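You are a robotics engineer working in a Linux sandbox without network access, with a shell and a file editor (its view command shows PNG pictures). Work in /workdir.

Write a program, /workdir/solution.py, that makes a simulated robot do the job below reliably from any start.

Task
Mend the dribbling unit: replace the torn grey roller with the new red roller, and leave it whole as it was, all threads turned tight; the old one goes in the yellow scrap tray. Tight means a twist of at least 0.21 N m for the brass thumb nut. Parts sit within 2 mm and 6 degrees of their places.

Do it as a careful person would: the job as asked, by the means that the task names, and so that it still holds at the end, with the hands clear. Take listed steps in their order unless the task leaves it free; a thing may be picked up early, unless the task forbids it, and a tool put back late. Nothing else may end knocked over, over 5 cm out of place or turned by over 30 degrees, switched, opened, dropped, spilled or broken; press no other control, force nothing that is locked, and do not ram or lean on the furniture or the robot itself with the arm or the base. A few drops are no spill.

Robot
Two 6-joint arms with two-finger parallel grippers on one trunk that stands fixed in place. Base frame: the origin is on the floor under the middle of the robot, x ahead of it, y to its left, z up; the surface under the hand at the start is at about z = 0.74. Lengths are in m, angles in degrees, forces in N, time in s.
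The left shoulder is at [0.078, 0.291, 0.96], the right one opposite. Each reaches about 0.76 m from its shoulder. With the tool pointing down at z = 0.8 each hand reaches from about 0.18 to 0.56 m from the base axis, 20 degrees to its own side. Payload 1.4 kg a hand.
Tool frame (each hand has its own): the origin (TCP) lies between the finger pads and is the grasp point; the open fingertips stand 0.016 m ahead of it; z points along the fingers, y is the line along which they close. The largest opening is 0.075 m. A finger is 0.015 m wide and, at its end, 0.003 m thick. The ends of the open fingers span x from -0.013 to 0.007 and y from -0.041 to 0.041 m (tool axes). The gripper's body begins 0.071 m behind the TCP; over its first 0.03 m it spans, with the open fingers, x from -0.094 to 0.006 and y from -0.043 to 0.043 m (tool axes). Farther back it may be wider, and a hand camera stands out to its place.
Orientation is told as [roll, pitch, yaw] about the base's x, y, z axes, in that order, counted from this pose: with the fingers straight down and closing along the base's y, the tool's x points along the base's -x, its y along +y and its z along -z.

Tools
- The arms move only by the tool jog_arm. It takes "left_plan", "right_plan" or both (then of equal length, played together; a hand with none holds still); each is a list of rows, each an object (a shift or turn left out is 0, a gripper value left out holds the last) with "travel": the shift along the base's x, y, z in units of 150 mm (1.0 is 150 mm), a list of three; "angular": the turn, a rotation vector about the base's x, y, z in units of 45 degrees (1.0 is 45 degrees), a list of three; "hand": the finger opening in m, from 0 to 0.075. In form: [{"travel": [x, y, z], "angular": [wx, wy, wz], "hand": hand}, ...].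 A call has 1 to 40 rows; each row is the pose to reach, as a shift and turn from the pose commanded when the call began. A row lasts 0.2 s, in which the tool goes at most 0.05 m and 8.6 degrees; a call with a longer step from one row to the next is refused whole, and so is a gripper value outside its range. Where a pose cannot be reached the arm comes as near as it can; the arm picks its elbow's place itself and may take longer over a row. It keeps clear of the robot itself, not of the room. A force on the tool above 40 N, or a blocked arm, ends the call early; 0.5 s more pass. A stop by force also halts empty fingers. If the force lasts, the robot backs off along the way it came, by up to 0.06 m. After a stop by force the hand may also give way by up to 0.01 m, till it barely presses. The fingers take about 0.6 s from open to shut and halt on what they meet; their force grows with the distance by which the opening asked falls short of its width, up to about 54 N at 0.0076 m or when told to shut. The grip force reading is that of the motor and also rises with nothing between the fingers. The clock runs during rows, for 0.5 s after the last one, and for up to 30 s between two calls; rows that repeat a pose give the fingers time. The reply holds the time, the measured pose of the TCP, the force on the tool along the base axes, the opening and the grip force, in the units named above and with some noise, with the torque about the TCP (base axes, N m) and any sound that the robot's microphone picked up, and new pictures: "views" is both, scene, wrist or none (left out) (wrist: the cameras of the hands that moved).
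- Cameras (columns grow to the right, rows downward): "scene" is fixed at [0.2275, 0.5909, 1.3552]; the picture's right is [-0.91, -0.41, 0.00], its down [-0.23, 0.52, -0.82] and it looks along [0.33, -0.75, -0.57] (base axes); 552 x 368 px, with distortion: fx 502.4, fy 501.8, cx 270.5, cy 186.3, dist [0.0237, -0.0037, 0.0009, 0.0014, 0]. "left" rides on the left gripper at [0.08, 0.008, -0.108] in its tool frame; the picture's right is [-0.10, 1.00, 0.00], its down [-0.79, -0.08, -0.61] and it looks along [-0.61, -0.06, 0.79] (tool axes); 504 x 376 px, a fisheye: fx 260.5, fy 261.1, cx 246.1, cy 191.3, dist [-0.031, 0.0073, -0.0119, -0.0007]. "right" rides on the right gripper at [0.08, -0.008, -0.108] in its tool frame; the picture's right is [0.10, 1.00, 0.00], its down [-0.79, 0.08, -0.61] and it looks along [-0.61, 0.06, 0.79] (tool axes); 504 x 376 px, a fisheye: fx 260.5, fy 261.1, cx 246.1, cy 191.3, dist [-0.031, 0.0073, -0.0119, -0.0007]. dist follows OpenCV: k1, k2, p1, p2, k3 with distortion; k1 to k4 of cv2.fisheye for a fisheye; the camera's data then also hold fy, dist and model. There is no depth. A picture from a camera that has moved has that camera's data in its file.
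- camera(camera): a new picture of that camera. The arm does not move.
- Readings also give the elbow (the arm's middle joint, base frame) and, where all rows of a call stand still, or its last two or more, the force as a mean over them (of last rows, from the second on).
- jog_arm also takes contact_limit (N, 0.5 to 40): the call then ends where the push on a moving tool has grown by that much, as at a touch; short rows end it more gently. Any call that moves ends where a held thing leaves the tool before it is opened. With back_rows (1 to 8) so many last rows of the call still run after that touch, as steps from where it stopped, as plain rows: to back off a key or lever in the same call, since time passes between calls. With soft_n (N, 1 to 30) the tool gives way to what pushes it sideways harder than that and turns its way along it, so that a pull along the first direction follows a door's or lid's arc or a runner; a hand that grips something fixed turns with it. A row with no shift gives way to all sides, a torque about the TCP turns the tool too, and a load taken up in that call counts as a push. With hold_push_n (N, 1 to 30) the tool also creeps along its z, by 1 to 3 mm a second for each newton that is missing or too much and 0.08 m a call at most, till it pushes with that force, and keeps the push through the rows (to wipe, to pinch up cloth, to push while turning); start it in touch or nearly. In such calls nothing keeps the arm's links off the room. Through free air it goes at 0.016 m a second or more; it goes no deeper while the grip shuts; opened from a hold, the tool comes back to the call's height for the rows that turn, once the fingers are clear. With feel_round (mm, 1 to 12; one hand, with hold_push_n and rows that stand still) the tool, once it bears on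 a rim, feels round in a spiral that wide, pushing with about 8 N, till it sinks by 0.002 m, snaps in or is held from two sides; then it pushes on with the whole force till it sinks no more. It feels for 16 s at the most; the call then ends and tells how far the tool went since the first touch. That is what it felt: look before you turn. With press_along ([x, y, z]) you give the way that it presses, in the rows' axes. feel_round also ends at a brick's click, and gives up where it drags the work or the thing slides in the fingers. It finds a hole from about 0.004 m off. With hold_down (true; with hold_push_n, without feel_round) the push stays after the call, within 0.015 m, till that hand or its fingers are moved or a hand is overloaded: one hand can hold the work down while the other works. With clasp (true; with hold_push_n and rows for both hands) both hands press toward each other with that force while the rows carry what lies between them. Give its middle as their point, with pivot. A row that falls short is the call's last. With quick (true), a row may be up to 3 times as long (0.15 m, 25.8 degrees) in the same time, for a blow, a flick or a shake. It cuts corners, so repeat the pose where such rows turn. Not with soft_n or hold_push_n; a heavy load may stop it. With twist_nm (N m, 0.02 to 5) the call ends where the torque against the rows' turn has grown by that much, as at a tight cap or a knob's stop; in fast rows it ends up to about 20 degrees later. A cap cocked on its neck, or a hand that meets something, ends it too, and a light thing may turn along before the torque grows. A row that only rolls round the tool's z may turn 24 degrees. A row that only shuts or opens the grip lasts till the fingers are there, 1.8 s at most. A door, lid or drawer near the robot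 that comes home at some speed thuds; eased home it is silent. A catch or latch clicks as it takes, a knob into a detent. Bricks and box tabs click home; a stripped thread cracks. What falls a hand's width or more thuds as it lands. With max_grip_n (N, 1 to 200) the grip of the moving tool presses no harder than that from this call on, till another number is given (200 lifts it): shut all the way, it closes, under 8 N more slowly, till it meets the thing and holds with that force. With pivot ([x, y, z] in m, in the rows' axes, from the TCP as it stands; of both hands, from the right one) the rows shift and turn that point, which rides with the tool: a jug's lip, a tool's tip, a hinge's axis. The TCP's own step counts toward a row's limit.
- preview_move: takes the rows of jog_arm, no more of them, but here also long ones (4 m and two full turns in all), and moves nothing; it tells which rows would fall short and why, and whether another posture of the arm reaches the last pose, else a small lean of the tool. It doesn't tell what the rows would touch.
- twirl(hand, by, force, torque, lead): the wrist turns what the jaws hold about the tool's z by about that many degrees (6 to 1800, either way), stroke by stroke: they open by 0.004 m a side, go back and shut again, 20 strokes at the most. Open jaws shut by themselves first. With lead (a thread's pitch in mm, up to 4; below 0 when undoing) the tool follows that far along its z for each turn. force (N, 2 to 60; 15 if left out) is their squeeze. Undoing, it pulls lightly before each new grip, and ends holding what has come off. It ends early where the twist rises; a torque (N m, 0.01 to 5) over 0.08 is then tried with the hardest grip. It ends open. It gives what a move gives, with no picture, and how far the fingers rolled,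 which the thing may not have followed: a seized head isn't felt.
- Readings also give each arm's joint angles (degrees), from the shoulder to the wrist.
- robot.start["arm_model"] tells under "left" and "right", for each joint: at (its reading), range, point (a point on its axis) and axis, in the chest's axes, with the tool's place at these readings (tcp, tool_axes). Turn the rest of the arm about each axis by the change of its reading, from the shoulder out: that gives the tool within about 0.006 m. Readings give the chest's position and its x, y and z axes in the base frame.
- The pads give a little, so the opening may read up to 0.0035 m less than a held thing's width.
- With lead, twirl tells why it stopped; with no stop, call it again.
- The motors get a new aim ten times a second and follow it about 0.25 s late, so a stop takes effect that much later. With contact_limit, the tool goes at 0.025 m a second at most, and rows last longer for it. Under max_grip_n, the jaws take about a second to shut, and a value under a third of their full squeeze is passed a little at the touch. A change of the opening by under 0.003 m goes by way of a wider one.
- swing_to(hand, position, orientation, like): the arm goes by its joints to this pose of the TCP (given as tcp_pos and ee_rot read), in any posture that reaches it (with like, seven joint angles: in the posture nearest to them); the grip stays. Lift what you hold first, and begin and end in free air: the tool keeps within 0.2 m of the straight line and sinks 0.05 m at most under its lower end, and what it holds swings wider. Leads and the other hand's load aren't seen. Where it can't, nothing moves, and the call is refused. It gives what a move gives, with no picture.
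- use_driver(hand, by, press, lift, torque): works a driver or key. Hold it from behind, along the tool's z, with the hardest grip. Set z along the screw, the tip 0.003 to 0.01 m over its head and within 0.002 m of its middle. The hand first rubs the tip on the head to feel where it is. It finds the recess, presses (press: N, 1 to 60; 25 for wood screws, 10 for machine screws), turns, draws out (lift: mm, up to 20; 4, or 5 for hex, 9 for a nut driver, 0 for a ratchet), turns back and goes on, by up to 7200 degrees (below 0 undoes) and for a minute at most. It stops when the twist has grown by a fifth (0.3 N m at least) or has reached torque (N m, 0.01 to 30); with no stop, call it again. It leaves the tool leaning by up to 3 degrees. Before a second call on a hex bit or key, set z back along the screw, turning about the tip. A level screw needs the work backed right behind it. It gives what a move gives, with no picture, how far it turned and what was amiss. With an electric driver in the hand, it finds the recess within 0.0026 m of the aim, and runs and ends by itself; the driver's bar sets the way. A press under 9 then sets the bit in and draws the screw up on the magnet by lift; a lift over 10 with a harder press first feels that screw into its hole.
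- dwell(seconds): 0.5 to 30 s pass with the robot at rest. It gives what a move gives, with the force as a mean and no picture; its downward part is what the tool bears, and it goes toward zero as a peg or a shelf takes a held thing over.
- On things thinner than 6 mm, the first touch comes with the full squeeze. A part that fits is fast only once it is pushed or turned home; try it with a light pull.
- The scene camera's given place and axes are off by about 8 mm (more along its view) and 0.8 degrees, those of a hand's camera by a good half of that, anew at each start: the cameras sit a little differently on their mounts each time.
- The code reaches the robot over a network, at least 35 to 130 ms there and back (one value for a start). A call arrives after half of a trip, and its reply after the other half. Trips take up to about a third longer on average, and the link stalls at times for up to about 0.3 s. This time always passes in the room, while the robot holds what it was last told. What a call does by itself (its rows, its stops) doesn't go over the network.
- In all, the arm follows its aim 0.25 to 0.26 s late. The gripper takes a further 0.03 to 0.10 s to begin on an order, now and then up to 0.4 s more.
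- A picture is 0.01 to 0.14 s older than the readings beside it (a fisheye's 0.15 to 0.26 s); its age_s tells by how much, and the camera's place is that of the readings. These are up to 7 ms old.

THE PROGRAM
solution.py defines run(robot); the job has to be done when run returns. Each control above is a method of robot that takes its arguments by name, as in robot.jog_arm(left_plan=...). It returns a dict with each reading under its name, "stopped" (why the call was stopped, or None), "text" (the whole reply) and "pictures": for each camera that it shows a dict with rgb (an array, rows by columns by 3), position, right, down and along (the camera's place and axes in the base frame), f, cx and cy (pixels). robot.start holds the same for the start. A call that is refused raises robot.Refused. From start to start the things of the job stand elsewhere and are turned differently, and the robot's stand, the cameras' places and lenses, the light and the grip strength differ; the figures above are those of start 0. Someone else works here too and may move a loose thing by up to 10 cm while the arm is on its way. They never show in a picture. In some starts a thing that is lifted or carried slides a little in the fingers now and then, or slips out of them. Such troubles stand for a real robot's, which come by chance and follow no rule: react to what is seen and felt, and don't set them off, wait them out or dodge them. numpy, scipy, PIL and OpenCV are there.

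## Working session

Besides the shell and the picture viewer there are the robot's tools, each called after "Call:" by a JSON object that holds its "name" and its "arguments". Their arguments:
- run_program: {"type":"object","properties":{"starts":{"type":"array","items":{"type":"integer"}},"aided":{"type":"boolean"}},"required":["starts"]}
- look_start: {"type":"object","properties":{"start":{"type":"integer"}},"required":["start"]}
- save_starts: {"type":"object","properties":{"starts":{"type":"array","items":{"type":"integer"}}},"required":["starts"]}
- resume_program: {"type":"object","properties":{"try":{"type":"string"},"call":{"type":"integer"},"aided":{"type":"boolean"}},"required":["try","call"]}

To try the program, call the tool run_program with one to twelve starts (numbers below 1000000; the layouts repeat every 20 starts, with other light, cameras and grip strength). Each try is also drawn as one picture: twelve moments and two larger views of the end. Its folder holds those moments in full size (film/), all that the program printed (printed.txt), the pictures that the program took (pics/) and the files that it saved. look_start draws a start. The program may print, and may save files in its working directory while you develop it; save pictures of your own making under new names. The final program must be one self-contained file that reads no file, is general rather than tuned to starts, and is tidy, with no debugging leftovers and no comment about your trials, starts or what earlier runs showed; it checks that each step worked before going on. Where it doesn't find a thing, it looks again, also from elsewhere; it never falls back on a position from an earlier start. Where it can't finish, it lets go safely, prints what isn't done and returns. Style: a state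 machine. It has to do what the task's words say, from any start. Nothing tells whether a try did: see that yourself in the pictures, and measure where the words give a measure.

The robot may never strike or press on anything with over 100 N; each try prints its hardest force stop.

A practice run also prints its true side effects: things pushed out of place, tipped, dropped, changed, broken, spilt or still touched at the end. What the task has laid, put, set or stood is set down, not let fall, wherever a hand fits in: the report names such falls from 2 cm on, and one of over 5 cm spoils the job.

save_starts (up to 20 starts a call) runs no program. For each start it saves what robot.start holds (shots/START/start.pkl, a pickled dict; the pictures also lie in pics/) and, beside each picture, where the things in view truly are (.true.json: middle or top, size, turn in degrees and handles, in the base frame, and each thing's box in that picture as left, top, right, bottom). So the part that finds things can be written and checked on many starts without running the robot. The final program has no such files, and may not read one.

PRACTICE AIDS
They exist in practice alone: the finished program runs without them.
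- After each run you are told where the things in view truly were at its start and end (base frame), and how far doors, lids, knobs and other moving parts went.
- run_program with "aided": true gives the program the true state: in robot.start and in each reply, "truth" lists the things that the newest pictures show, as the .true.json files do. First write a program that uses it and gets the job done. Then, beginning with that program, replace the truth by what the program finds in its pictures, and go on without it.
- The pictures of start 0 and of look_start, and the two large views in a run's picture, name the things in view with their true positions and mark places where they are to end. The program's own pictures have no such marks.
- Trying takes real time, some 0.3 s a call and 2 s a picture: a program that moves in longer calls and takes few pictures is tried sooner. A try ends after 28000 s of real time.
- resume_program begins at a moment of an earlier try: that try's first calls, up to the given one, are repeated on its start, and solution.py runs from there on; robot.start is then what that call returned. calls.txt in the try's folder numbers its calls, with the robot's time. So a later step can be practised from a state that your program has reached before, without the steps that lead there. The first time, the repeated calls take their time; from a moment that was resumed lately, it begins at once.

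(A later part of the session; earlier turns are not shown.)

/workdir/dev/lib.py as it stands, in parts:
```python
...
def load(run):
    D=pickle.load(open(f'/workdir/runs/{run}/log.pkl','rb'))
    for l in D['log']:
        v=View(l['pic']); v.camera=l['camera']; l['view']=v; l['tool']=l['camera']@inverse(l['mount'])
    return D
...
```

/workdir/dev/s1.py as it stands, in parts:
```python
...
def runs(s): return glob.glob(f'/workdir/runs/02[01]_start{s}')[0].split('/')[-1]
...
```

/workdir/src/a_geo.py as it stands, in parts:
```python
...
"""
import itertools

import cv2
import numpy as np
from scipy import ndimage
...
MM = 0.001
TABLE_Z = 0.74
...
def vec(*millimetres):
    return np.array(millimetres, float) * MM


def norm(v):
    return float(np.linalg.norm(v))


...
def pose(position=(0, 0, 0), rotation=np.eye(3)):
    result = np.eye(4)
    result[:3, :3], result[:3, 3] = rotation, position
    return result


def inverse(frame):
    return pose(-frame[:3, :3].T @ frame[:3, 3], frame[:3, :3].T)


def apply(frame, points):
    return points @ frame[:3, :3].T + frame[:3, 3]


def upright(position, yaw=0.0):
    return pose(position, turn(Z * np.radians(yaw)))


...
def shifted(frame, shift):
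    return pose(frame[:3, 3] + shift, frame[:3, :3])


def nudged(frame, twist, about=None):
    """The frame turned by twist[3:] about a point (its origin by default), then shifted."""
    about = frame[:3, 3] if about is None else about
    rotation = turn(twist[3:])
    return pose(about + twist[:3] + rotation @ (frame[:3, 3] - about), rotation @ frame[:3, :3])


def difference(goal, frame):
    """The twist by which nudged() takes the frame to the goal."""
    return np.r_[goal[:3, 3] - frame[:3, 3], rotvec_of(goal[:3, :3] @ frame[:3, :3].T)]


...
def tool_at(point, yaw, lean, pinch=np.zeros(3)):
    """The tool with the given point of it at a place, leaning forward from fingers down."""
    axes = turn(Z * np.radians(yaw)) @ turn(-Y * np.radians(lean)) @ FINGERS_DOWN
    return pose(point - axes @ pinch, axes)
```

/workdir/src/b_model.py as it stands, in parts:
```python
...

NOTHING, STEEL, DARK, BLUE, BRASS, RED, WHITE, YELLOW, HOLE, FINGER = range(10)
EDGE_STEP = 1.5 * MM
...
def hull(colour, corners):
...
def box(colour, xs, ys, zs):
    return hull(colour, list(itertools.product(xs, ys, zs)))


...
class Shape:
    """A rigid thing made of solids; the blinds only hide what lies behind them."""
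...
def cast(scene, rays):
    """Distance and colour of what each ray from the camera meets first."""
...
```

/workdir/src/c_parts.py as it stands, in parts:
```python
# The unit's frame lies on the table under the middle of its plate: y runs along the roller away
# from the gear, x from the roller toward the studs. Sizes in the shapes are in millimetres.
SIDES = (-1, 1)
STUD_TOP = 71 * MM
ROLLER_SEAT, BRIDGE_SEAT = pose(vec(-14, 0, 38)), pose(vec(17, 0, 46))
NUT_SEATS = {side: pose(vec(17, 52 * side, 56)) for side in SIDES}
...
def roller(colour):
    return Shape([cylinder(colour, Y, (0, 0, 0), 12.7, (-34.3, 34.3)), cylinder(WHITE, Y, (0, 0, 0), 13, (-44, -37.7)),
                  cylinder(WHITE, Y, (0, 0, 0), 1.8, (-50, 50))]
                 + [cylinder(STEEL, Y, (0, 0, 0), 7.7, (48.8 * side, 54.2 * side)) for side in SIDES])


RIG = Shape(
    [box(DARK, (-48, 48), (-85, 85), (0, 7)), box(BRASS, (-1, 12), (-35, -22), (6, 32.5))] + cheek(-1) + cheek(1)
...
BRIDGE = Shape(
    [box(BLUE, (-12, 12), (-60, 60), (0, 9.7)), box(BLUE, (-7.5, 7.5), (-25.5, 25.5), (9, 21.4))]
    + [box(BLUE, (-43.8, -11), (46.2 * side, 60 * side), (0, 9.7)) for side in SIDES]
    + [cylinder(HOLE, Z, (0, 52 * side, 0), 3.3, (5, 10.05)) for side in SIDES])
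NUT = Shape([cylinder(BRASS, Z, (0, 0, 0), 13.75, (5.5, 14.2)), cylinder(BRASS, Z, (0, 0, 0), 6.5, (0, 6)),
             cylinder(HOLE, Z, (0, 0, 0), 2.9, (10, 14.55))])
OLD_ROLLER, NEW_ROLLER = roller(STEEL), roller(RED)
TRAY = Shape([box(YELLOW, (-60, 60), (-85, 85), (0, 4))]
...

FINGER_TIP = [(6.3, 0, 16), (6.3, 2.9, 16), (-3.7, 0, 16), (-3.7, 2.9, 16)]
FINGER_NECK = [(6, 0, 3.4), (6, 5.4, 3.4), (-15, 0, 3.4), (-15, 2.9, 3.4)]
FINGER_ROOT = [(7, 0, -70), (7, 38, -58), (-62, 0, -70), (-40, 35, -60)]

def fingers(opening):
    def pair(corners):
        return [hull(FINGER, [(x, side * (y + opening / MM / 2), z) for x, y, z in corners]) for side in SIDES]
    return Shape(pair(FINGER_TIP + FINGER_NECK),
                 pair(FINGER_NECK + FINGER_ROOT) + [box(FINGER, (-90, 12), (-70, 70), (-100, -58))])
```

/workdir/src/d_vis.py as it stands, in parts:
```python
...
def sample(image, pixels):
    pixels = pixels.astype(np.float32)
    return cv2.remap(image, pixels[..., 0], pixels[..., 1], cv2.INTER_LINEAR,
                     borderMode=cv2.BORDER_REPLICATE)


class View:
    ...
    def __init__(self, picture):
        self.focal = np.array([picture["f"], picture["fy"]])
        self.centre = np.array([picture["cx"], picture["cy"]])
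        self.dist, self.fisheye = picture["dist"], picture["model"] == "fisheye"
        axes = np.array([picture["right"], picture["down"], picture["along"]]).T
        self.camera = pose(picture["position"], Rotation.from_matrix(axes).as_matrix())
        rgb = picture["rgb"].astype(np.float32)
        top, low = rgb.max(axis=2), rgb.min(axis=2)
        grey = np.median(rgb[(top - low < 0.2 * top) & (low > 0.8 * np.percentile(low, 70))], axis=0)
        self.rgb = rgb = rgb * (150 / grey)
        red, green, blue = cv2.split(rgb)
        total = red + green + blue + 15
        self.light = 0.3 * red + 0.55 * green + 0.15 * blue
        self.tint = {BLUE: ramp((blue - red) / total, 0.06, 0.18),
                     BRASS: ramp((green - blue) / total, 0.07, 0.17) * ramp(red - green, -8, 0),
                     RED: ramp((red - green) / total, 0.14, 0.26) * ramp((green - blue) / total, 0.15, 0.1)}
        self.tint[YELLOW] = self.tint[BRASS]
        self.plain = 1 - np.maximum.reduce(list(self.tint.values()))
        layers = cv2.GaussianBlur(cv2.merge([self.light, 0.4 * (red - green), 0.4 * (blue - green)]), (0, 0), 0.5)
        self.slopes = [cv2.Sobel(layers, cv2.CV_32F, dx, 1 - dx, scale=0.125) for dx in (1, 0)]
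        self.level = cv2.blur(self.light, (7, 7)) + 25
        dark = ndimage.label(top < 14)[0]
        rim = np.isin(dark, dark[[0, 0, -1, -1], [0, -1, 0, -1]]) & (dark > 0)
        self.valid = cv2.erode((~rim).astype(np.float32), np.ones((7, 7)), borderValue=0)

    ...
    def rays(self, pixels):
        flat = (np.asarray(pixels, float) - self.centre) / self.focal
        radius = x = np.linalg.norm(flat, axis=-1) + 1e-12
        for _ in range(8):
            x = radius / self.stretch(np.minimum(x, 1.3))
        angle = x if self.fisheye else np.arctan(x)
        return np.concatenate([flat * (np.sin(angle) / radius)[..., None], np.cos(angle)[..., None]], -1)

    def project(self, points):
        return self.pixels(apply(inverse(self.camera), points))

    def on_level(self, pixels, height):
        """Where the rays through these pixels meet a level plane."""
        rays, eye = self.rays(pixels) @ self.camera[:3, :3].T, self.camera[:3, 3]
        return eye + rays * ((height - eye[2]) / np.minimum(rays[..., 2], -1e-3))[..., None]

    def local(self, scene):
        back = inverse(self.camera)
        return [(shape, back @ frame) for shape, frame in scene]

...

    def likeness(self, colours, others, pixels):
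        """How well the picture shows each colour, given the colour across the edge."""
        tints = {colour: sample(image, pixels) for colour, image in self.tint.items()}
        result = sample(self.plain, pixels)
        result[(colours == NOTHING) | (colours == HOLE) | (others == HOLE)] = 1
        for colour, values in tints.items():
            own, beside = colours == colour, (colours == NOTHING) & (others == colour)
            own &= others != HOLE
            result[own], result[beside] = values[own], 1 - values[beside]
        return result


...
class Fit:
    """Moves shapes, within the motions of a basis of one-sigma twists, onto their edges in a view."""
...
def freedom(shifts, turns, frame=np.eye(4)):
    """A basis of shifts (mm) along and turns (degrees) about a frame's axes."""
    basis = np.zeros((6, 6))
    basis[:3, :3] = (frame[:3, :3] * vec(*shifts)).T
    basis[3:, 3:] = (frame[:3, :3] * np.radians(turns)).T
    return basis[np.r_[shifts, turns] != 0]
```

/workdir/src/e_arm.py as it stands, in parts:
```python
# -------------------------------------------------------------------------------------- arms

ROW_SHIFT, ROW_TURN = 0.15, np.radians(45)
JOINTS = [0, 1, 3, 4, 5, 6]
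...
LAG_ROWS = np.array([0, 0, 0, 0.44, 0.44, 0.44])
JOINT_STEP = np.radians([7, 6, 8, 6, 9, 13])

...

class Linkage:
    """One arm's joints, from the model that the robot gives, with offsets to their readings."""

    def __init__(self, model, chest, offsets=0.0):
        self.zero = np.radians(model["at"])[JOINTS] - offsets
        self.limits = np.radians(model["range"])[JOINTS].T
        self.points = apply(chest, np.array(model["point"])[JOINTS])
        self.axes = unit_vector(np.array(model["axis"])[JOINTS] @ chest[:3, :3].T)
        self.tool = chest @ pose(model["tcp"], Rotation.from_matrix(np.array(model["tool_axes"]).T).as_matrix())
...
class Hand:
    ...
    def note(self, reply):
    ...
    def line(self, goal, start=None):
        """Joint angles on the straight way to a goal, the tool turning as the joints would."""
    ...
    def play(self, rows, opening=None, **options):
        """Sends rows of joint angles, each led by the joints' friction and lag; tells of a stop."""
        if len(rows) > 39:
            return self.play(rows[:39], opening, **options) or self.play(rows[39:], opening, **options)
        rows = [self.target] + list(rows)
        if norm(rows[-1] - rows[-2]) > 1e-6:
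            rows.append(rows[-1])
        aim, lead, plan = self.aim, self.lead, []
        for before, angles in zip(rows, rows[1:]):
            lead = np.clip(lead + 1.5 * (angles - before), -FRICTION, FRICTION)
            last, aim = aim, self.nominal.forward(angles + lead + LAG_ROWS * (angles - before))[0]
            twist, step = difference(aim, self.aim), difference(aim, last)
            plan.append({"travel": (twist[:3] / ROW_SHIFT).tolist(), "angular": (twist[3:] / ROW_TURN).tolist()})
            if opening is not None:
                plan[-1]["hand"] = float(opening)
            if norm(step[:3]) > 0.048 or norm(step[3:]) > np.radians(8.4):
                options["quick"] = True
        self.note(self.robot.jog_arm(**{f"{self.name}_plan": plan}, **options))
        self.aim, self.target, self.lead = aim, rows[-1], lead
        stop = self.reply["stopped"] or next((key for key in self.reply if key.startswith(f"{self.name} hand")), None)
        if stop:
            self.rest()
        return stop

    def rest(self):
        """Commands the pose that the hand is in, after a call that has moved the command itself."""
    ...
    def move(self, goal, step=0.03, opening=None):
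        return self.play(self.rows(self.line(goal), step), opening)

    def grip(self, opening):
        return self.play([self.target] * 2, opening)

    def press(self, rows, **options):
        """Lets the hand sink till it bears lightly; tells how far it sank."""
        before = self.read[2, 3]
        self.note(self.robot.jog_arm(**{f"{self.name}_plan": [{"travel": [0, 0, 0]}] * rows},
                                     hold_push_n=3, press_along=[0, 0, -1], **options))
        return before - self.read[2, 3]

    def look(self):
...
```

View /workdir/v/a.png

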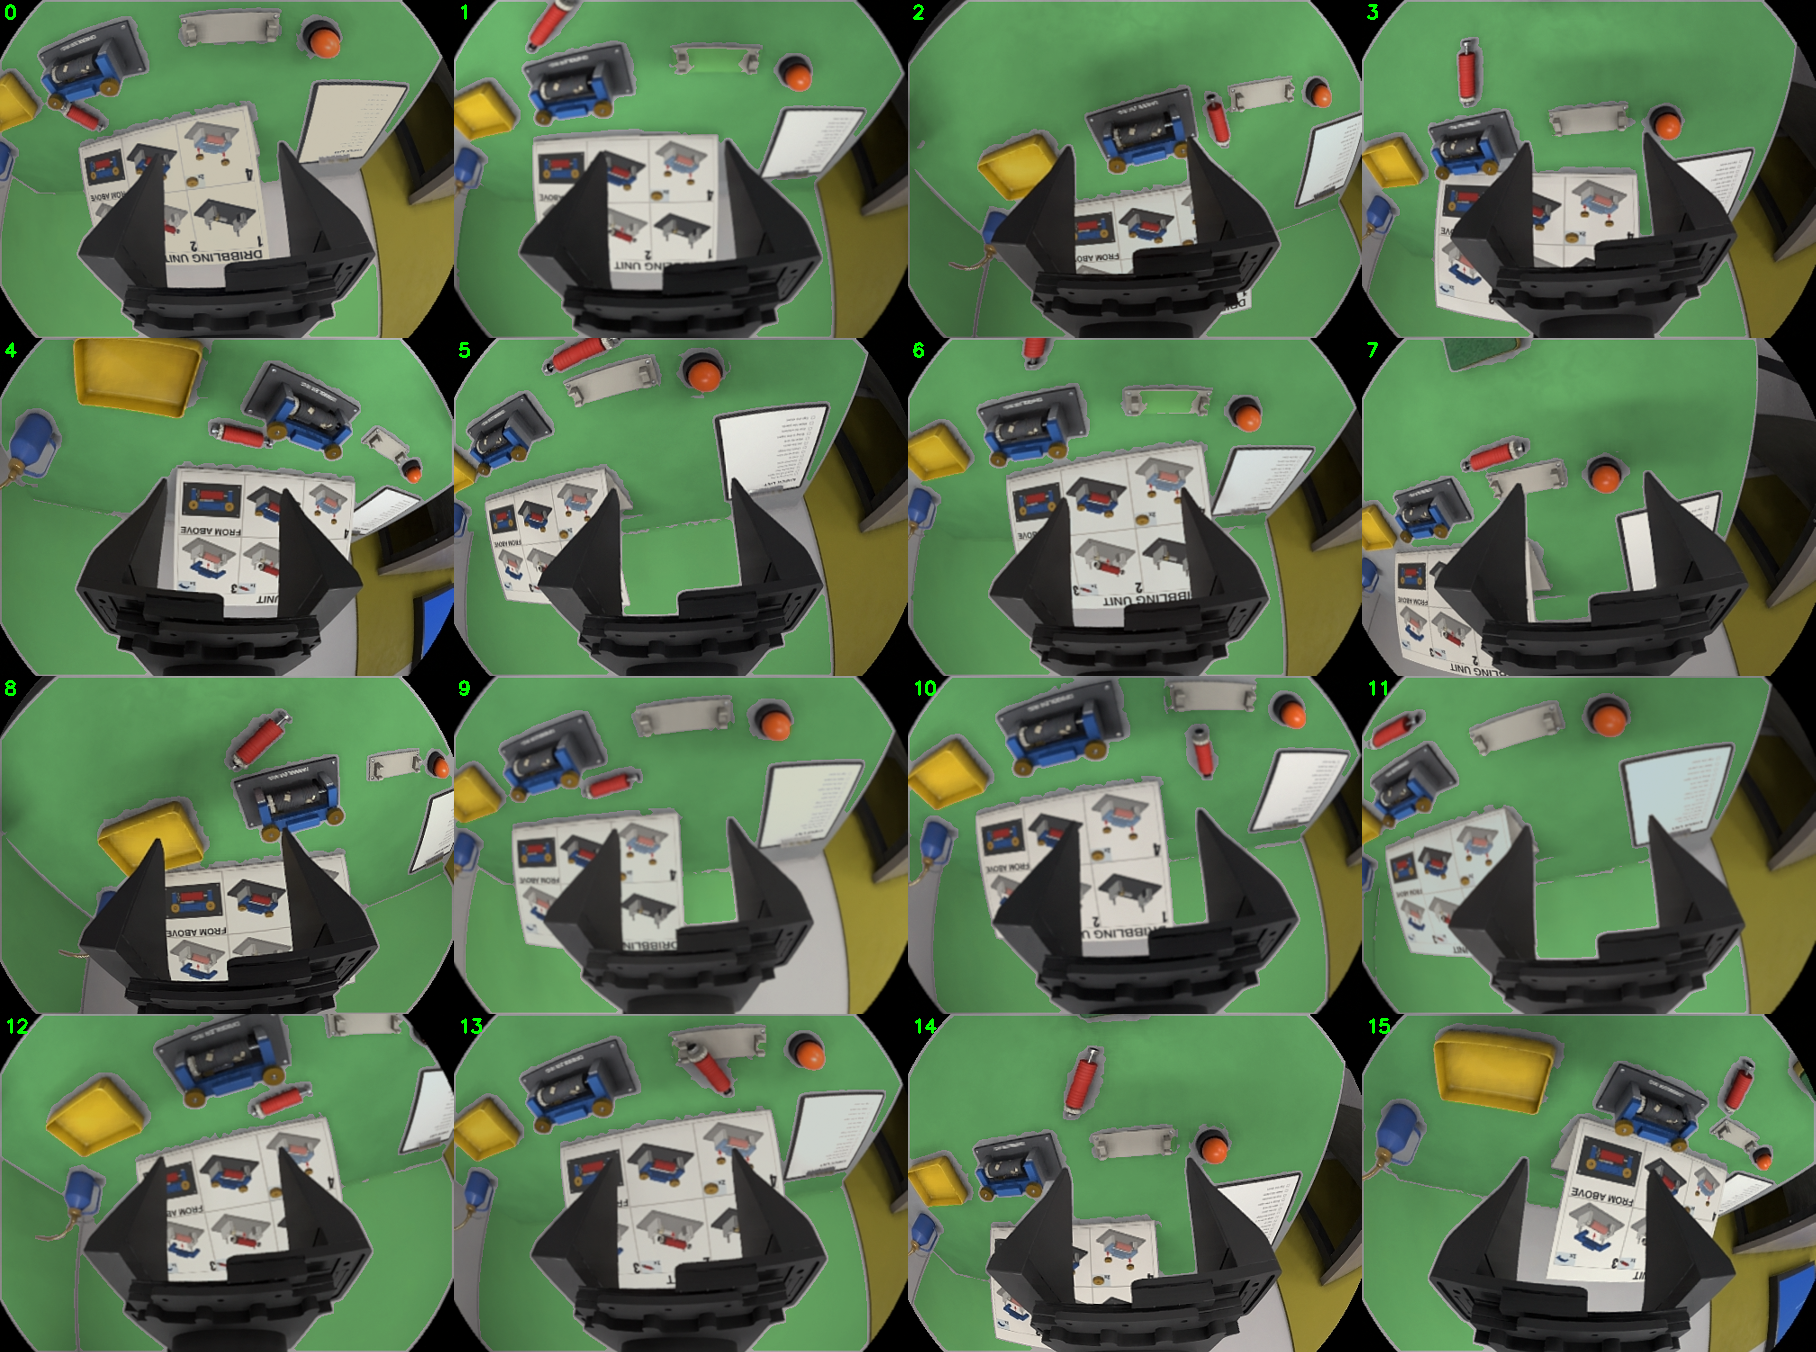

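```bash
cd /workdir/dev && cat > s4.py <<'E'
from s1 import *
cv2.setNumThreads(1)
def tray(tx,ty,taper,h=35,c=5):
    def ring(x,y,z,c): return [(sx*(x-a),sy*(y-b),z) for sx in SIDES for sy in SIDES for a,b in ((0,c),(c,0))]
    sol=[box(YELLOW,(-tx+taper,tx-taper),(-ty+taper,ty-taper),(0,4))]
    for s in SIDES:
        sol.append(hull(YELLOW,[(s*(tx-d-w),e*(ty-d),z) for d,z in ((taper,0),(0,h)) for w in (0,3) for e in SIDES]))
        sol.append(hull(YELLOW,[(e*(tx-d),s*(ty-d-w),z) for d,z in ((taper,0),(0,h)) for w in (0,3) for e in SIDES]))
    return Shape(sol)
V=[]
for s in (0,3,6,12,17):
    L=load(runs(s))['log']; Ut,Rt,Tt,cams=pickle.load(open(f'/workdir/v/cams{s}.pkl','rb'))
    for k in (4,7,8):
        v=L[k]['view']; v.camera=cams[k][0]; V.append((v,[(fingers(0.075),cams[k][1])],pose([*Tt['centre'][:2],0.74])))
for p in [(60,85,0),(60,85,3),(60,85,5),(59,84,2),(58,83,0),(58,83,2),(58,83,4),(57,82,2)]:
    T=tray(*p); R=[]
    for v,own,F in V:
        B=freedom((5,5,5),(1,1,2)); f=Fit(v,[(T,F)],own,B,F[:3,3],(10,5,3)); R.append([f.match,*(f.amounts@B)[:3]*1000])
    print(p,np.mean(R,0),np.std(R,0))
E
OMP_NUM_THREADS=1 python3 s4.py; cat ../runs/019_start7/printed.txt | cut -c1-220 | tail -48
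```

```text
(60, 85, 0) [ 0.46  3.04 -3.58 -3.88] [0.06 2.54 3.58 2.89]
(60, 85, 3) [ 0.48  0.25 -1.41 -0.96] [0.07 1.54 1.68 1.68]
(60, 85, 5) [ 0.47 -0.84 -0.05  0.31] [0.06 1.98 2.64 1.82]
(59, 84, 2) [ 0.47 -0.57 -0.54  0.95] [0.06 1.78 1.97 2.02]
(58, 83, 0) [ 0.46 -0.26 -0.96  1.65] [0.06 2.72 2.01 3.15]
(58, 83, 2) [ 0.47 -2.18  0.9   3.69] [0.07 2.16 3.07 2.4 ]
(58, 83, 4) [ 0.47 -3.13  1.88  4.7 ] [0.07 2.84 4.69 2.88]
(57, 82, 2) [ 0.47 -3.8   2.31  6.46] [0.07 2.48 4.61 2.64]
{'name': 'brass thumb nut', 'centre': [0.557, 0.152, 0.803], 'size': [0.028, 0.027, 0.014], 'yaw': 96.0, 'tilt': 0, 'foot_top_z': [0.796, 0.81]}
grip yaw 35.5 goal 35.0 nut 1996 0.803 lag [  0.20  -0.08   0.95  -0.05  -0.01   0.55] F [ -1.70   1.30   1.30] T [ -0.15  -0.02  -0.05] o 26.9 44.8 []
turn yaw -76.0 goal -75.0 nut 2107 0.803 lag [  0.05  -0.93   1.11  -0.38  -0.25  -1.01] F [ -5.30   1.30   1.30] T [ -0.05  -0.03  -0.06] o 26.9 43.9 []
grip yaw 35.4 goal 35.0 nut 2107 0.803 lag [ -0.10  -0.38   1.00  -0.13  -0.19   0.45] F [  1.10  -0.80   1.50] T [ -0.17   0.04  -0.05] o 26.8 49.4 []
turn yaw -39.9 goal -39.9 nut 2181 0.803 lag [  0.00  -0.00  -0.00  -0.00  -0.00   0.00] F [  2.80   0.30   2.10] T [ -0.12  -0.11  -0.36] o 26.8 48.4 ['stopped in row 8 (left hand): the torque grew by the amount asked; 
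open yaw -34.1 goal -39.9 nut 2178 0.803 lag [  0.01   1.67  -0.48  -0.15   0.82   5.82] F [ -1.60  -0.30  -1.10] T [ -0.02   0.02  -0.04] o 37.8 0.0 []
back yaw 41.8 goal 35.0 nut 2178 0.803 lag [  0.73   2.99   0.08  -0.45   0.20   6.82] F [ -5.20   2.90   0.50] T [ -0.04   0.00  -0.01] o 37.8 0.1 []
grip yaw 41.9 goal 35.0 nut 2178 0.803 lag [  2.33   1.90  -0.12  -0.79  -0.07   6.87] F [ -6.00   3.60   0.30] T [ -0.17  -0.13  -0.01] o 27.0 49.0 []
step yaw 40.4 goal 33.0 nut 2179 0.803 lag [  2.99   3.20   0.22  -0.83  -0.23   7.38] F [ -2.90   1.30  -1.20] T [  0.06  -0.15   0.22] o 27.0 48.8 []
step yaw 38.4 goal 31.0 nut 2181 0.803 lag [  2.92   2.88   0.58  -0.73  -0.41   7.44] F [  0.30  -0.20   0.10] T [  0.09  -0.14   0.27] o 27.0 49.0 []
step yaw 36.5 goal 29.0 nut 2183 0.803 lag [  3.04   3.05   0.45  -0.76  -0.43   7.49] F [  4.70  -3.00   2.00] T [  0.11  -0.02   0.32] o 27.0 48.7 []
step yaw 34.7 goal 27.0 nut 2185 0.803 lag [  2.96   2.82   0.42  -0.76  -0.32   7.70] F [  4.90  -3.40   1.80] T [  0.16   0.02   0.38] o 27.0 49.1 []
step yaw 32.7 goal 25.0 nut 2186 0.803 lag [  2.97   2.69   0.49  -0.86  -0.37   7.71] F [  4.60  -3.50   1.80] T [  0.20   0.06   0.43] o 27.0 48.9 []
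step yaw 30.8 goal 23.0 nut 2188 0.803 lag [  2.99   2.48   0.44  -0.92  -0.50   7.81] F [  1.40  -2.80   2.20] T [  0.17   0.04   0.44] o 27.0 49.3 []
step yaw 28.9 goal 21.0 nut 2189 0.803 lag [  2.90   1.87   0.38  -1.00  -0.40   7.87] F [ -5.70   1.40  -3.30] T [  0.04  -0.08   0.40] o 27.1 49.5 []
step yaw 27.0 goal 19.0 nut 2190 0.803 lag [  3.12   1.76   0.52  -1.16  -0.33   7.97] F [ -5.40   1.80  -2.90] T [  0.12  -0.03   0.49] o 27.1 49.4 []
step yaw 25.3 goal 17.0 nut 2191 0.803 lag [  3.13   2.06   0.56  -1.12  -0.27   8.27] F [ -4.00   0.80  -4.10] T [  0.29   0.13   0.53] o 27.0 48.8 []
step yaw 23.2 goal 15.0 nut 2191 0.803 lag [  2.93   1.75   0.70  -1.03  -0.29   8.17] F [  4.60  -3.80   0.00] T [  0.06   0.07   0.52] o 27.0 48.9 []
step yaw 20.9 goal 13.0 nut 2192 0.803 lag [  3.01   1.44   0.74  -1.20  -0.09   7.87] F [  1.70  -0.40  -1.70] T [  0.02   0.01   0.32] o 27.0 48.7 []
step yaw 18.9 goal 11.0 nut 2192 0.803 lag [  2.79   1.53   0.69  -1.06   0.01   7.92] F [  2.30  -2.50  -0.10] T [ -0.01   0.04   0.34] o 26.8 47.9 []
step yaw 16.5 goal 9.0 nut 2192 0.803 lag [  2.55   1.41   0.76  -1.11  -0.15   7.52] F [ -0.50  -0.90  -0.30] T [  0.04   0.12   0.31] o 26.3 47.8 []
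step yaw 14.2 goal 7.0 nut 2193 0.803 lag [  2.60   1.19   0.83  -0.80   0.09   7.17] F [  2.00  -2.20   0.30] T [ -0.01  -0.02   0.28] o 26.3 46.8 []
step yaw 11.9 goal 5.0 nut 2193 0.803 lag [  2.95   1.16   1.01  -0.99   0.11   6.92] F [  4.90  -2.30   0.30] T [  0.07   0.05   0.18] o 26.2 44.9 []
step yaw 10.0 goal 3.0 nut 2193 0.803 lag [  3.31   0.95   0.96  -1.00  -0.03   6.96] F [ -1.60   0.10  -2.50] T [  0.02  -0.05   0.21] o 26.2 43.8 []
step yaw 8.5 goal 1.0 nut 2193 0.803 lag [  3.49   1.06   1.10  -0.96   0.02   7.46] F [  4.80  -3.10   1.60] T [  0.17   0.04   0.32] o 26.1 42.8 []
step yaw 6.6 goal -1.0 nut 2193 0.803 lag [  3.56   0.75   1.03  -1.23  -0.34   7.65] F [  5.20  -2.00   0.60] T [  0.13   0.11   0.39] o 25.7 54.0 []
step yaw 5.7 goal -3.0 nut 2194 0.803 lag [  3.44   0.37   1.04  -1.22  -0.39   8.75] F [  0.50  -0.70  -1.00] T [ -0.01   0.00   0.49] o 25.7 53.6 []
step yaw 3.9 goal -5.0 nut 2195 0.803 lag [  3.41   0.27   1.05  -1.28  -0.32   8.90] F [  0.80  -1.20  -1.40] T [  0.07   0.00   0.59] o 25.7 53.7 []
step yaw 2.0 goal -7.0 nut 2197 0.803 lag [  3.38   0.07   1.06  -1.34  -0.24   9.05] F [ -1.30  -1.70  -2.70] T [  0.15  -0.06   0.60] o 25.7 54.0 []
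step yaw 0.2 goal -9.0 nut 2199 0.803 lag [  3.35   0.27   1.15  -1.39   0.04   9.21] F [  1.60  -3.60  -2.40] T [  0.34   0.01   0.71] o 25.8 54.5 []
step yaw -1.5 goal -11.0 nut 2200 0.803 lag [  3.42   0.07   1.24  -1.45   0.03   9.45] F [ -3.70  -2.70  -4.10] T [  0.46  -0.05   0.77] o 25.8 54.2 []
step yaw -3.3 goal -13.0 nut 2202 0.803 lag [  3.29  -0.14   1.21  -1.52   0.02   9.69] F [  5.20  -5.30  -0.80] T [  0.40   0.07   0.84] o 25.8 53.8 []
step yaw -5.3 goal -15.0 nut 2203 0.803 lag [  3.25  -0.47   1.16  -1.69  -0.07   9.68] F [  4.20  -6.00  -0.80] T [  0.28   0.03   0.80] o 25.8 54.6 []
step yaw -7.2 goal -17.0 nut 2205 0.803 lag [  3.20  -0.80   1.11  -1.76   0.04   9.83] F [ -4.90  -1.20  -4.30] T [  0.14  -0.01   0.77] o 25.9 53.7 []
step yaw -9.1 goal -19.0 nut 2206 0.803 lag [  3.25  -1.05   1.15  -1.71   0.23   9.92] F [ -5.20  -2.40  -5.60] T [  0.15  -0.06   0.84] o 25.9 54.1 []
step yaw -10.8 goal -21.0 nut 2207 0.803 lag [  3.09  -1.09   1.29  -1.83   0.46  10.22] F [ -3.50  -1.80  -6.10] T [  0.14   0.04   0.84] o 26.1 54.3 []
step yaw -12.4 goal -23.0 nut 2209 0.803 lag [  3.02  -1.24   1.13  -1.80   0.54  10.61] F [ -4.60  -3.30  -5.00] T [  0.32   0.02   0.94] o 26.1 54.0 []
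step yaw -14.4 goal -25.0 nut 2210 0.803 lag [  2.64  -1.33   0.95  -1.89   0.79  10.60] F [  0.30  -3.70  -2.90] T [  0.27   0.02   0.92] o 26.1 54.1 []
step yaw -16.4 goal -27.0 nut 2211 0.803 lag [  2.25  -1.52   0.76  -1.89   1.01  10.54] F [ -4.10  -1.60  -3.60] T [  0.09   0.06   0.90] o 26.2 54.3 []
step yaw -18.5 goal -29.0 nut 2211 0.803 lag [  1.76  -1.40   0.69  -1.99   1.18  10.43] F [  3.30  -5.40   0.50] T [  0.35   0.13   1.01] o 26.3 53.7 []
step yaw -20.7 goal -31.0 nut 2212 0.803 lag [  1.56  -1.98   0.61  -1.72   1.30  10.32] F [ -4.30  -2.10  -0.30] T [  0.17  -0.06   0.86] o 26.7 54.2 []
step yaw -22.7 goal -33.0 nut 2213 0.803 lag [  1.47  -1.91   0.55  -1.61   1.26  10.26] F [ -4.80  -2.70   0.50] T [  0.24  -0.04   0.89] o 26.5 54.4 []
step yaw -25.4 goal -35.0 nut 2213 0.803 lag [  1.07  -1.64   0.38  -1.73   1.13   9.59] F [ -1.90  -3.70   0.00] T [  0.36  -0.16   0.80] o 26.6 54.0 []
step yaw -27.5 goal -37.0 nut 2214 0.803 lag [  0.78  -1.73   0.33  -1.55   1.39   9.49] F [  2.00  -4.30   0.80] T [  0.30  -0.02   0.76] o 26.6 54.1 []
```

```bash
cd /workdir && python3 - <<'E'
import re
s=open('src/a_geo.py').read()
s=s.replace("import itertools\n","import itertools\nfrom collections import Counter, namedtuple\nfrom enum import Enum\n")
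open('src/a_geo.py','w').write(s)

s=open('src/b_model.py').read()
s=s.replace("NOTHING, STEEL, DARK, BLUE, BRASS, RED, WHITE, YELLOW, HOLE, FINGER = range(10)","NOTHING, STEEL, DARK, GREY, BLUE, BRASS, RED, WHITE, HOLE, FINGER = range(10)")
s+='''

def placed(pieces, frame):
    return [(shape, frame @ seat) for shape, seat in pieces]


def distance_to(scene, points):
    return np.min([shape.distance(apply(inverse(frame), points)) for shape, frame in scene], axis=0)
'''
open('src/b_model.py','w').write(s)

s=open('src/c_parts.py').read()
s=s.replace("# The unit's frame lies","\n\n# ------------------------------------------------------------------------------------- parts\n\n# The unit's frame lies").replace("\n\n\n\n# ---","\n\n# ---")
s=s.replace("STUD_TOP = 71 * MM\n","")
i=s.index("OLD_ROLLER, NEW_ROLLER"); j=s.index("FINGER_TIP =")
s=s[:i]+'''OLD_ROLLER, NEW_ROLLER = roller(GREY), roller(RED)
TRAY = Shape([box(BRASS, (-56, 56), (-81, 81), (0, 4))] + [wall for side in SIDES for wall in tray_walls(side)])
WHOLE_UNIT = ([(RIG, np.eye(4)), (BRIDGE, BRIDGE_SEAT), (OLD_ROLLER, ROLLER_SEAT)]
              + [(NUT, seat) for seat in NUT_SEATS.values()])

'''+s[j:]
s=s.replace('''RIG = Shape(''','''def tray_walls(side):
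    corners = [(flare, wall, end, z) for flare, z in ((0, 0), (4, 35)) for wall in (0, 3) for end in SIDES]
    return [hull(BRASS, [(side * (56 + flare - wall), end * (81 + flare), z) for flare, wall, end, z in corners]),
            hull(BRASS, [(end * (56 + flare), side * (81 + flare - wall), z) for flare, wall, end, z in corners])]


RIG = Shape(''')
s+='''

def hand_spheres(opening):
    """Centres and radii of balls that stand for the hand, and which of them are the fingertips."""
    tip, neck, bulge = np.array(FINGER_TIP), np.array(FINGER_NECK), np.array(FINGER_BULGE)
    finger = np.vstack([tip, (tip + neck) / 2] + [neck + share * (bulge - neck) for share in (0, 0.15, 0.3, 0.5, 0.75, 1)])
    finger[:, 1] += opening / MM / 2
    body = list(itertools.product((-94, -60, -25, 6), (-43, -15, 15, 43), (-71, -101)))
    centres = np.vstack([finger, finger * [1, -1, 1], body, [(-90, -30, -180), (-90, 30, -180), (89, 0, -120)]])
    return centres * MM, np.r_[np.zeros(len(centres) - 1), 24] * MM, centres[:, 2] > -20


def nut_grasp(yaw, lean=30):
    return tool_at(vec(0, 0, 9.5), yaw, lean, vec(0.5, 0, 11))


def bridge_grasp(yaw, lean):
    return tool_at(vec(0, 0, 18.5), yaw, lean, vec(0.5, 0, 11))


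def roller_grasp(yaw, lean):
    return tool_at(vec(0, 16, 0), yaw, lean, vec(0.5, 0, 8))


# How a thing looks from above (length and top of its coloured patch), the height of its frame when
# it lies on the table, its width between the pads, the opening to come at it with, its grasps with
# their drawbacks, the turns that leave it the same, and the heights at which to look while seating it.
Kind = namedtuple("Kind", "shape colour length top rest width opening grasps turns hovers", defaults=[None] * 5)
ROLLER_GRASPS = [(roller_grasp(yaw, lean), cost) for yaw in (-90, 90)
                 for lean, cost in ((25, 0), (33, 1), (14, 2), (2, 4), (-15, 6))]
NUT_KIND = Kind(NUT, BRASS, 30 * MM, 11 * MM, 0, 27.5 * MM, 45 * MM,
                [(nut_grasp(0, lean), cost) for lean, cost in ((30, 0), (15, 4))], range(0, 360, 30), vec(29, 20, 13))
BRIDGE_KIND = Kind(BRIDGE, BLUE, 120 * MM, 10 * MM, 0, 51 * MM, 70 * MM,
                   [(bridge_grasp(yaw, lean), cost) for yaw in (0, 180) for lean, cost in ((30, 0), (18, 3), (0, 6))],
                   [0], vec(45, 36, 29))
OLD_KIND, NEW_KIND = (Kind(shape, colour, 72 * MM, 15 * MM, 13 * MM, 25.4 * MM, 44 * MM, ROLLER_GRASPS, [0], vec(45, 30, 20))
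                      for shape, colour in ((OLD_ROLLER, GREY), (NEW_ROLLER, RED)))
TRAY_KIND = Kind(TRAY, BRASS, 180 * MM, 20 * MM, 0)


class Part:
    """A loose thing: where it is (None while it is lost), and whether that is its seat in the unit."""

    def __init__(self, name, kind, seat=None):
        self.name, self.kind, self.seat = name, kind, seat
        self.frame, self.seated, self.tight = None, False, False

    @property
    def scene(self):
        return [(self.kind.shape, self.frame)]
'''
s=s.replace('''FINGER_ROOT = [''','''FINGER_BULGE = [(7, 0, -58), (7, 22, -58), (-55, 0, -58), (-40, 22, -58)]
FINGER_ROOT = [''')
open('src/c_parts.py','w').write(s)

s=open('src/d_vis.py').read()
s=s.replace("        self.tint[YELLOW] = self.tint[BRASS]\n","")
s=s.replace('''    def likeness(self''','''    def patches(self, colour):
        """Which pixels have a colour."""
        dull = (self.plain > 0.5) & (self.light < 100)
        return (dull if colour == GREY else self.tint[colour] > 0.5) & (self.valid > 0.5)

    def likeness(self''')
open('src/d_vis.py','w').write(s)
E
cat > src/f_find.py <<'E'


# ----------------------------------------------------------------------------------- finding

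def covered(view, scene):
    """Which pixels the scene covers or nearly covers."""
    height, width = view.light.shape
    pixels = np.mgrid[:height:4, :width:4][::-1].reshape(2, -1).T + 1.5
    hit = (cast(view.local(scene), view.rays(pixels))[1] != NOTHING).reshape(-1, len(range(0, width, 4)))
    return ndimage.binary_dilation(hit).repeat(4, axis=0).repeat(4, axis=1)[:height, :width]


def overlap(view, colour, moving, others):
    """How well the picture's patches of a colour and some shapes' faces of it cover each other."""
    outline = view.project(np.vstack([apply(frame, shape.points) for shape, frame in moving]))
    margin = 0.25 * np.ptp(outline, axis=0).max() + 3
    low = np.maximum(outline.min(axis=0) - margin, 0).astype(int)
    high = np.minimum(outline.max(axis=0) + margin, view.light.shape[::-1]).astype(int)
    if (high <= low).any():
        return 0.0
    stride = 1 + int(margin / 14)
    pixels = np.mgrid[low[0]:high[0]:stride, low[1]:high[1]:stride].reshape(2, -1).T
    (depth, colours), (hider, _) = (cast(view.local(things), view.rays(pixels)) for things in (moving, others))
    counts = (hider >= depth) & (view.valid[pixels[:, 1], pixels[:, 0]] > 0.5)
    seen, expected = view.patches(colour)[pixels[:, 1], pixels[:, 0]], colours == colour
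    return (counts & seen & expected).sum() / max((counts & (seen | expected)).sum(), 20)


def blobs(view, mask, height, length):
    """Middle and direction of each patch that has about this length on a level plane."""
    mask = ndimage.binary_opening(mask, np.ones((2, 2)))
    labels, count = ndimage.label(ndimage.binary_dilation(mask, np.ones((3, 3))))
    for label in range(1, count + 1):
        pixels = np.argwhere((labels == label) & mask)[:, ::-1]
        if len(pixels) >= 40:
            points = view.on_level(pixels, height)[:, :2] / MM
            middle, sides, angle = cv2.minAreaRect(points.astype(np.float32))
            if 0.65 < max(sides) * MM / length < 1.55 and norm(vec(*middle) - view.camera[:2, 3]) < 0.5:
                yield vec(*middle, 0), angle + (90 if sides[0] > sides[1] else 0)


def refit(view, colour, pieces, frame, others, basis, reaches):
    """Fits a thing from a guess of its pose; gives how sure the fit is, and the pose."""
    fit = Fit(view, placed(pieces, frame), others, basis, frame[:3, 3], reaches)
    frame = fit.motion @ frame
    return fit.match * overlap(view, colour, placed(pieces, frame), others), frame


def recognise(view, kind, others, pieces=None, level=TABLE_Z):
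    """Finds a thing that lies on a level from the patches of its colour; gives how sure, and its pose."""
    pieces, found = pieces or [(kind.shape, np.eye(4))], [(0.0, None)]
    alike = [(shape, frame) for shape, frame in others
             if kind.colour == GREY or any(solid.colour == kind.colour for solid in shape.solids)]
    for middle, yaw in blobs(view, view.patches(kind.colour) & ~covered(view, alike), level + kind.top, kind.length):
        for half in (0, 180):
            guess = upright(middle + Z * (level + kind.rest), yaw + half)
            if overlap(view, kind.colour, placed(pieces, guess), others) > 0.3:
                found.append(refit(view, kind.colour, pieces, guess, others, freedom((8, 8, 6), (2, 2, 7)), (20, 10, 5, 3)))
    return max(found, key=lambda pair: pair[0])


def bare_table(view):
    """Which pixels show the plain top of the table."""
    shade = cv2.GaussianBlur(np.log(view.light + 15), (0, 0), 1.2)
    slope = np.hypot(*(cv2.Sobel(shade, cv2.CV_32F, dx, 1 - dx, scale=0.125) for dx in (1, 0)))
    even = (slope < 0.018) & (view.plain > 0.7) & (view.light > 60) & (view.valid > 0.5)
    labels, count = ndimage.label(ndimage.binary_erosion(even, np.ones((3, 3))))
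    index = np.arange(1, count + 1)
    areas, levels = ndimage.sum(even, labels, index), ndimage.median(view.light, labels, index)
    table = index[(areas > 2500) & (levels < 1.2 * levels[np.argmax(areas)])] if count else []
    return ndimage.binary_dilation(np.isin(labels, table), iterations=2)


class Table:
    """A map of the table top: where it was seen bare, and how high unknown things may stand."""
    CELL, CORNER, SIZE = 4 * MM, np.array([0.12, -0.7, TABLE_Z]), (190, 350)

    def __init__(self):
        self.cells = self.CORNER + self.CELL * np.dstack([*np.indices(self.SIZE), np.zeros(self.SIZE)])
        self.bare, self.taken, self.room, self.height = np.zeros((4, *self.SIZE))

    def add(self, view, scene):
        pixels = view.project(self.cells)
        distance = np.linalg.norm(self.cells - view.camera[:3, 3], axis=2)
        weight = (sample(view.valid * ~covered(view, scene), pixels) > 0.99) * (distance < 0.6) / distance ** 2
        bare = sample(bare_table(view).astype(np.float32), pixels)
        self.bare += weight * bare
        self.taken += weight * (1 - bare)
        clutter = ndimage.binary_opening(self.taken > 0.7 * self.bare, np.ones((3, 3)))
        self.room = ndimage.distance_transform_edt((self.bare > 0) & ~clutter) * self.CELL
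        self.height = clutter * 10 * MM + 1.4 * self.CELL * ndimage.distance_transform_edt(clutter)

    def at(self, layer, points):
        index = np.clip(np.rint((points - self.CORNER)[..., :2] / self.CELL), 0, np.array(self.SIZE) - 1).astype(int)
        return layer[index[..., 0], index[..., 1]]
E
python3 - <<'E'
s=open('/workdir/src/e_arm.py').read()
s=s.replace('''        self.aim, self.target, self.lead = aim, rows[-1], lead
        stop = self.reply["stopped"] or next((key for key in self.reply if key.startswith(f"{self.name} hand")), None)
        if stop:
            self.rest()
        return stop
''','''        self.aim, self.target, self.lead = aim, rows[-1], lead
        if self.reply["stopped"]:
            stop = self.reply["stopped"]
            self.rest()
            raise Stopped(f"the {self.name} hand was stopped: {stop}")
''')
s=s.replace('''        if len(rows) > 39:
            return self.play(rows[:39], opening, **options) or self.play(rows[39:], opening, **options)
        rows = [self.target] + list(rows)
''','''        while len(rows) > 39:
            self.play(rows[:39], opening, **options)
            rows = rows[39:]
        rows = [self.target] + list(rows)
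''').replace("friction and lag; tells of a stop.","friction and lag.")
s=s.replace('''class Linkage:''','''class Stopped(Trouble):
    """The robot ended a move early."""


class Linkage:''')
s=s.replace('''        return self.play(self.rows(self.line(goal), step), opening)

    def grip(self, opening):
        return self.play([self.target] * 2, opening)
''','''        self.play(self.rows(self.line(goal), step), opening)

    def creep(self, goal):
        """A slow move that aims off by as much as the hand trails its aim now."""
        self.move(nudged(goal, np.clip(difference(self.goal, self.pose), -LARGEST_LAG, LARGEST_LAG)), 0.006)

    def rise(self, height):
        self.move(shifted(self.goal, Z * height), 0.008)

    def grip(self, opening):
        self.play([self.target] * 2, opening)
''')
s=s.replace("JOINT_STEP = ","LARGEST_LAG = np.r_[vec(4, 4, 4), np.radians([2, 2, 2])]\nJOINT_STEP = ")
s=s.replace('''        """Lets the hand sink till it bears lightly; tells how far it sank."""
        before = self.read[2, 3]
        self.note(self.robot.jog_arm(**{f"{self.name}_plan": [{"travel": [0, 0, 0]}] * rows},
                                     hold_push_n=3, press_along=[0, 0, -1], **options))
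        return before - self.read[2, 3]
''','''        """Lets the hand sink till it bears lightly, about 2 mm a row."""
        self.note(self.robot.jog_arm(**{f"{self.name}_plan": [{"travel": [0, 0, 0]}] * rows},
                                     hold_push_n=3, press_along=[0, 0, -1], **options))
''')
s=s.replace("\n# -------------------------------------------------------------------------------------- arms","\n\n# -------------------------------------------------------------------------------------- arms")
open('/workdir/src/e_arm.py','w').write(s)
s=open('/workdir/src/d_vis.py').read()
open('/workdir/src/d_vis.py','w').write("\n"+s)
E
grep -rn "left the tool" /workdir/runs/01*/printed.txt | head -3 | cut -c1-400; grep -rn "left hand" /workdir/runs/01[6-8]*/printed.txt | cut -c1-330 | head
```

```text
/workdir/runs/012_start2/printed.txt:121:turn11 t234 lag [  0.00   0.00   0.00   0.00   0.00   0.00] F [ -0.80  -0.20   0.60] T [  0.16   0.07   0.05] o 26.6 49.9 stopped in row 10 (left hand): the held thing left the tool; the commanded pose is now the measured one ['stopped in row 10 (left hand): the held thing left the tool; the commanded pose is now the measured one']
/workdir/runs/018_start7/printed.txt:7:    ['clock: 591.5', "left joints allow a turn about the tool's z of: [140.0, -100.0]", 'the left tool went since the first touch: [-0.0028, 0.0002, -0.0104]', 'stopped in row 5 (left hand): it sank and bears again, or is held from two sides; the commanded pose is now the measured one']
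```

```bash
cd /workdir; grep -rln "left the tool" runs/*/calls.txt runs/*/printed.txt; grep -rn "left the tool" runs/*/calls.txt | cut -c1-400 | head; grep -n "left hand" src_old1/*.py dev/*.py | head; grep -n "hand\")" src_old1/e_arm.py; grep -rhn "left hand\|right hand" runs/0*/printed.txt | cut -c1-300 | head -20
```

```text
runs/008_start2/printed.txt
runs/012_start2/printed.txt
dev/p11.py:10:        if r['stopped'] or any(k.startswith('left hand') for k in r): print(r['text'])
153:        short = [key for key in reply if key.startswith(f"{self.name} hand")]
13:left hand out of reach, approached as far as the arm can: row 6 (row 6: joint 4 at its end (1 is at the shoulder); short by 0.006 m and 0.0 degrees)
25:dict_keys(['stopped', 'text', 'clock', 'left_tcp_pos', 'left_ee_rot', 'left_ft_force', 'left_torque', 'left_opening', 'left_grip_force', 'left_joint angles', 'left_elbow', 'left hand out of reach, approached as far as the arm can', 'right_tcp_pos', 'right_ee_rot', 'right_ft_force', 'right_torque'
5:1 t82 lag [  0.00   0.00   0.00] F [  3.00  -0.90  -0.10] T [  0.07   0.04   0.05] o 23.8 0.1 stopped in row 21 (left hand): the held thing left the tool; the commanded pose is now the measured one ['stopped in row 21 (left hand): the held thing left the tool; the commanded pose is now the measure
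4:down t190 lag [  0.00   0.00   0.00] F [ -3.60   1.20   3.70] T [ -0.03  -0.03  -0.04] o 21.6 0.0 stopped in row 8 (left hand): the force on the tool changed by as much as was asked; the commanded pose now lies on the row's line, as far along as the tool got ["stopped in row 8 (left hand): the for
5:stopped in row 8 (left hand): the force on the tool changed by as much as was asked; the commanded pose now lies on the row's line, as far along as the tool got [ -4.67   5.63   8.33]
11:1 t209 lag [  0.00   0.00   0.00] F [  3.00  -2.10  -0.10] T [  0.01   0.02   0.00] o 37.5 0.0  ["left hand out of reach, approached as far as the arm can: row 1 (row 1: the arm can't take that pose from this posture; short by 0.0 m and 3.0 degrees)"]
32:down t260 lag [  0.00   0.00   0.00] F [ -3.60   2.80   2.70] T [ -0.04  -0.04   0.01] o 18.0 0.1 stopped in row 10 (left hand): the force on the tool changed by as much as was asked; the commanded pose now lies on the row's line, as far along as the tool got ["stopped in row 10 (left hand): the 
33:stopped in row 10 (left hand): the force on the tool changed by as much as was asked; the commanded pose now lies on the row's line, as far along as the tool got [  2.10  -1.26   6.99]
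1:[  0.51  -0.00   0.81] 30 1 0.2 ['stopped', 'text', 'left hand would fall short', 'truth', 'pictures']
2:left hand would fall short: row 18, 19, 20, 21, 22, 23, 24, 25 (row 18: the arm can't take that pose from this posture; short by 0.001 m and 5.0 degrees; no clear posture reaches the last pose from here; it does with the tool turned by [-2.0, -26.0, -15.0] degrees about the base axes)
6:[  0.51  -0.00   0.81] 30 -1 0.3 ['stopped', 'text', 'left hand would fall short', 'truth', 'pictures']
7:left hand would fall short: row 20, 21, 22, 23, 24, 25 (row 20: the arm can't take that pose from this posture; short by 0.003 m and 6.0 degrees; no clear posture reaches the last pose from here; it does with the tool turned by [-1.0, -14.0, 5.0] degrees about the base axes)
12:[  0.51  -0.00   0.81] 38 1 0.3 ['stopped', 'text', 'left hand would fall short', 'truth', 'pictures']
13:left hand would fall short: row 18, 19, 20, 21, 22, 23, 24, 25 (row 18: the arm can't take that pose from this posture; short by 0.001 m and 4.0 degrees; no clear posture reaches the last pose from here; it does with the tool turned by [-2.0, -24.0, -18.0] degrees about the base axes)
17:[  0.51  -0.00   0.81] 38 -1 0.4 ['stopped', 'text', 'left hand would fall short', 'truth', 'pictures']
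18:left hand would fall short: row 20, 21, 22, 23, 24, 25 (row 20: the arm can't take that pose from this posture; short by 0.002 m and 5.0 degrees; no clear posture reaches the last pose from here; it does with the tool turned by [-2.0, -27.0, 13.0] degrees about the base axes)
21:[  0.56   0.05   0.81] 30 1 0.3 ['stopped', 'text', 'left hand would fall short', 'truth', 'pictures']
22:left hand would fall short: row 18, 19, 20, 21, 22, 23, 24, 25 (row 18: the arm can't take that pose from this posture; short by 0.003 m and 7.0 degrees; no clear posture reaches the last pose from here; it does with the tool turned by [-2.0, -26.0, -15.0] degrees about the base axes)
27:[  0.56   0.05   0.81] 30 -1 0.4 ['stopped', 'text', 'left hand would fall short', 'truth', 'pictures']
28:left hand would fall short: row 16, 17, 18, 19, 20, 21, 22, 23, 24, 25 (row 16: the arm can't take that pose from this posture; short by 0.002 m and 5.0 degrees; no clear posture reaches the last pose from here; it does with the tool turned by [-3.0, -28.0, 11.0] degrees about the base axes)
```

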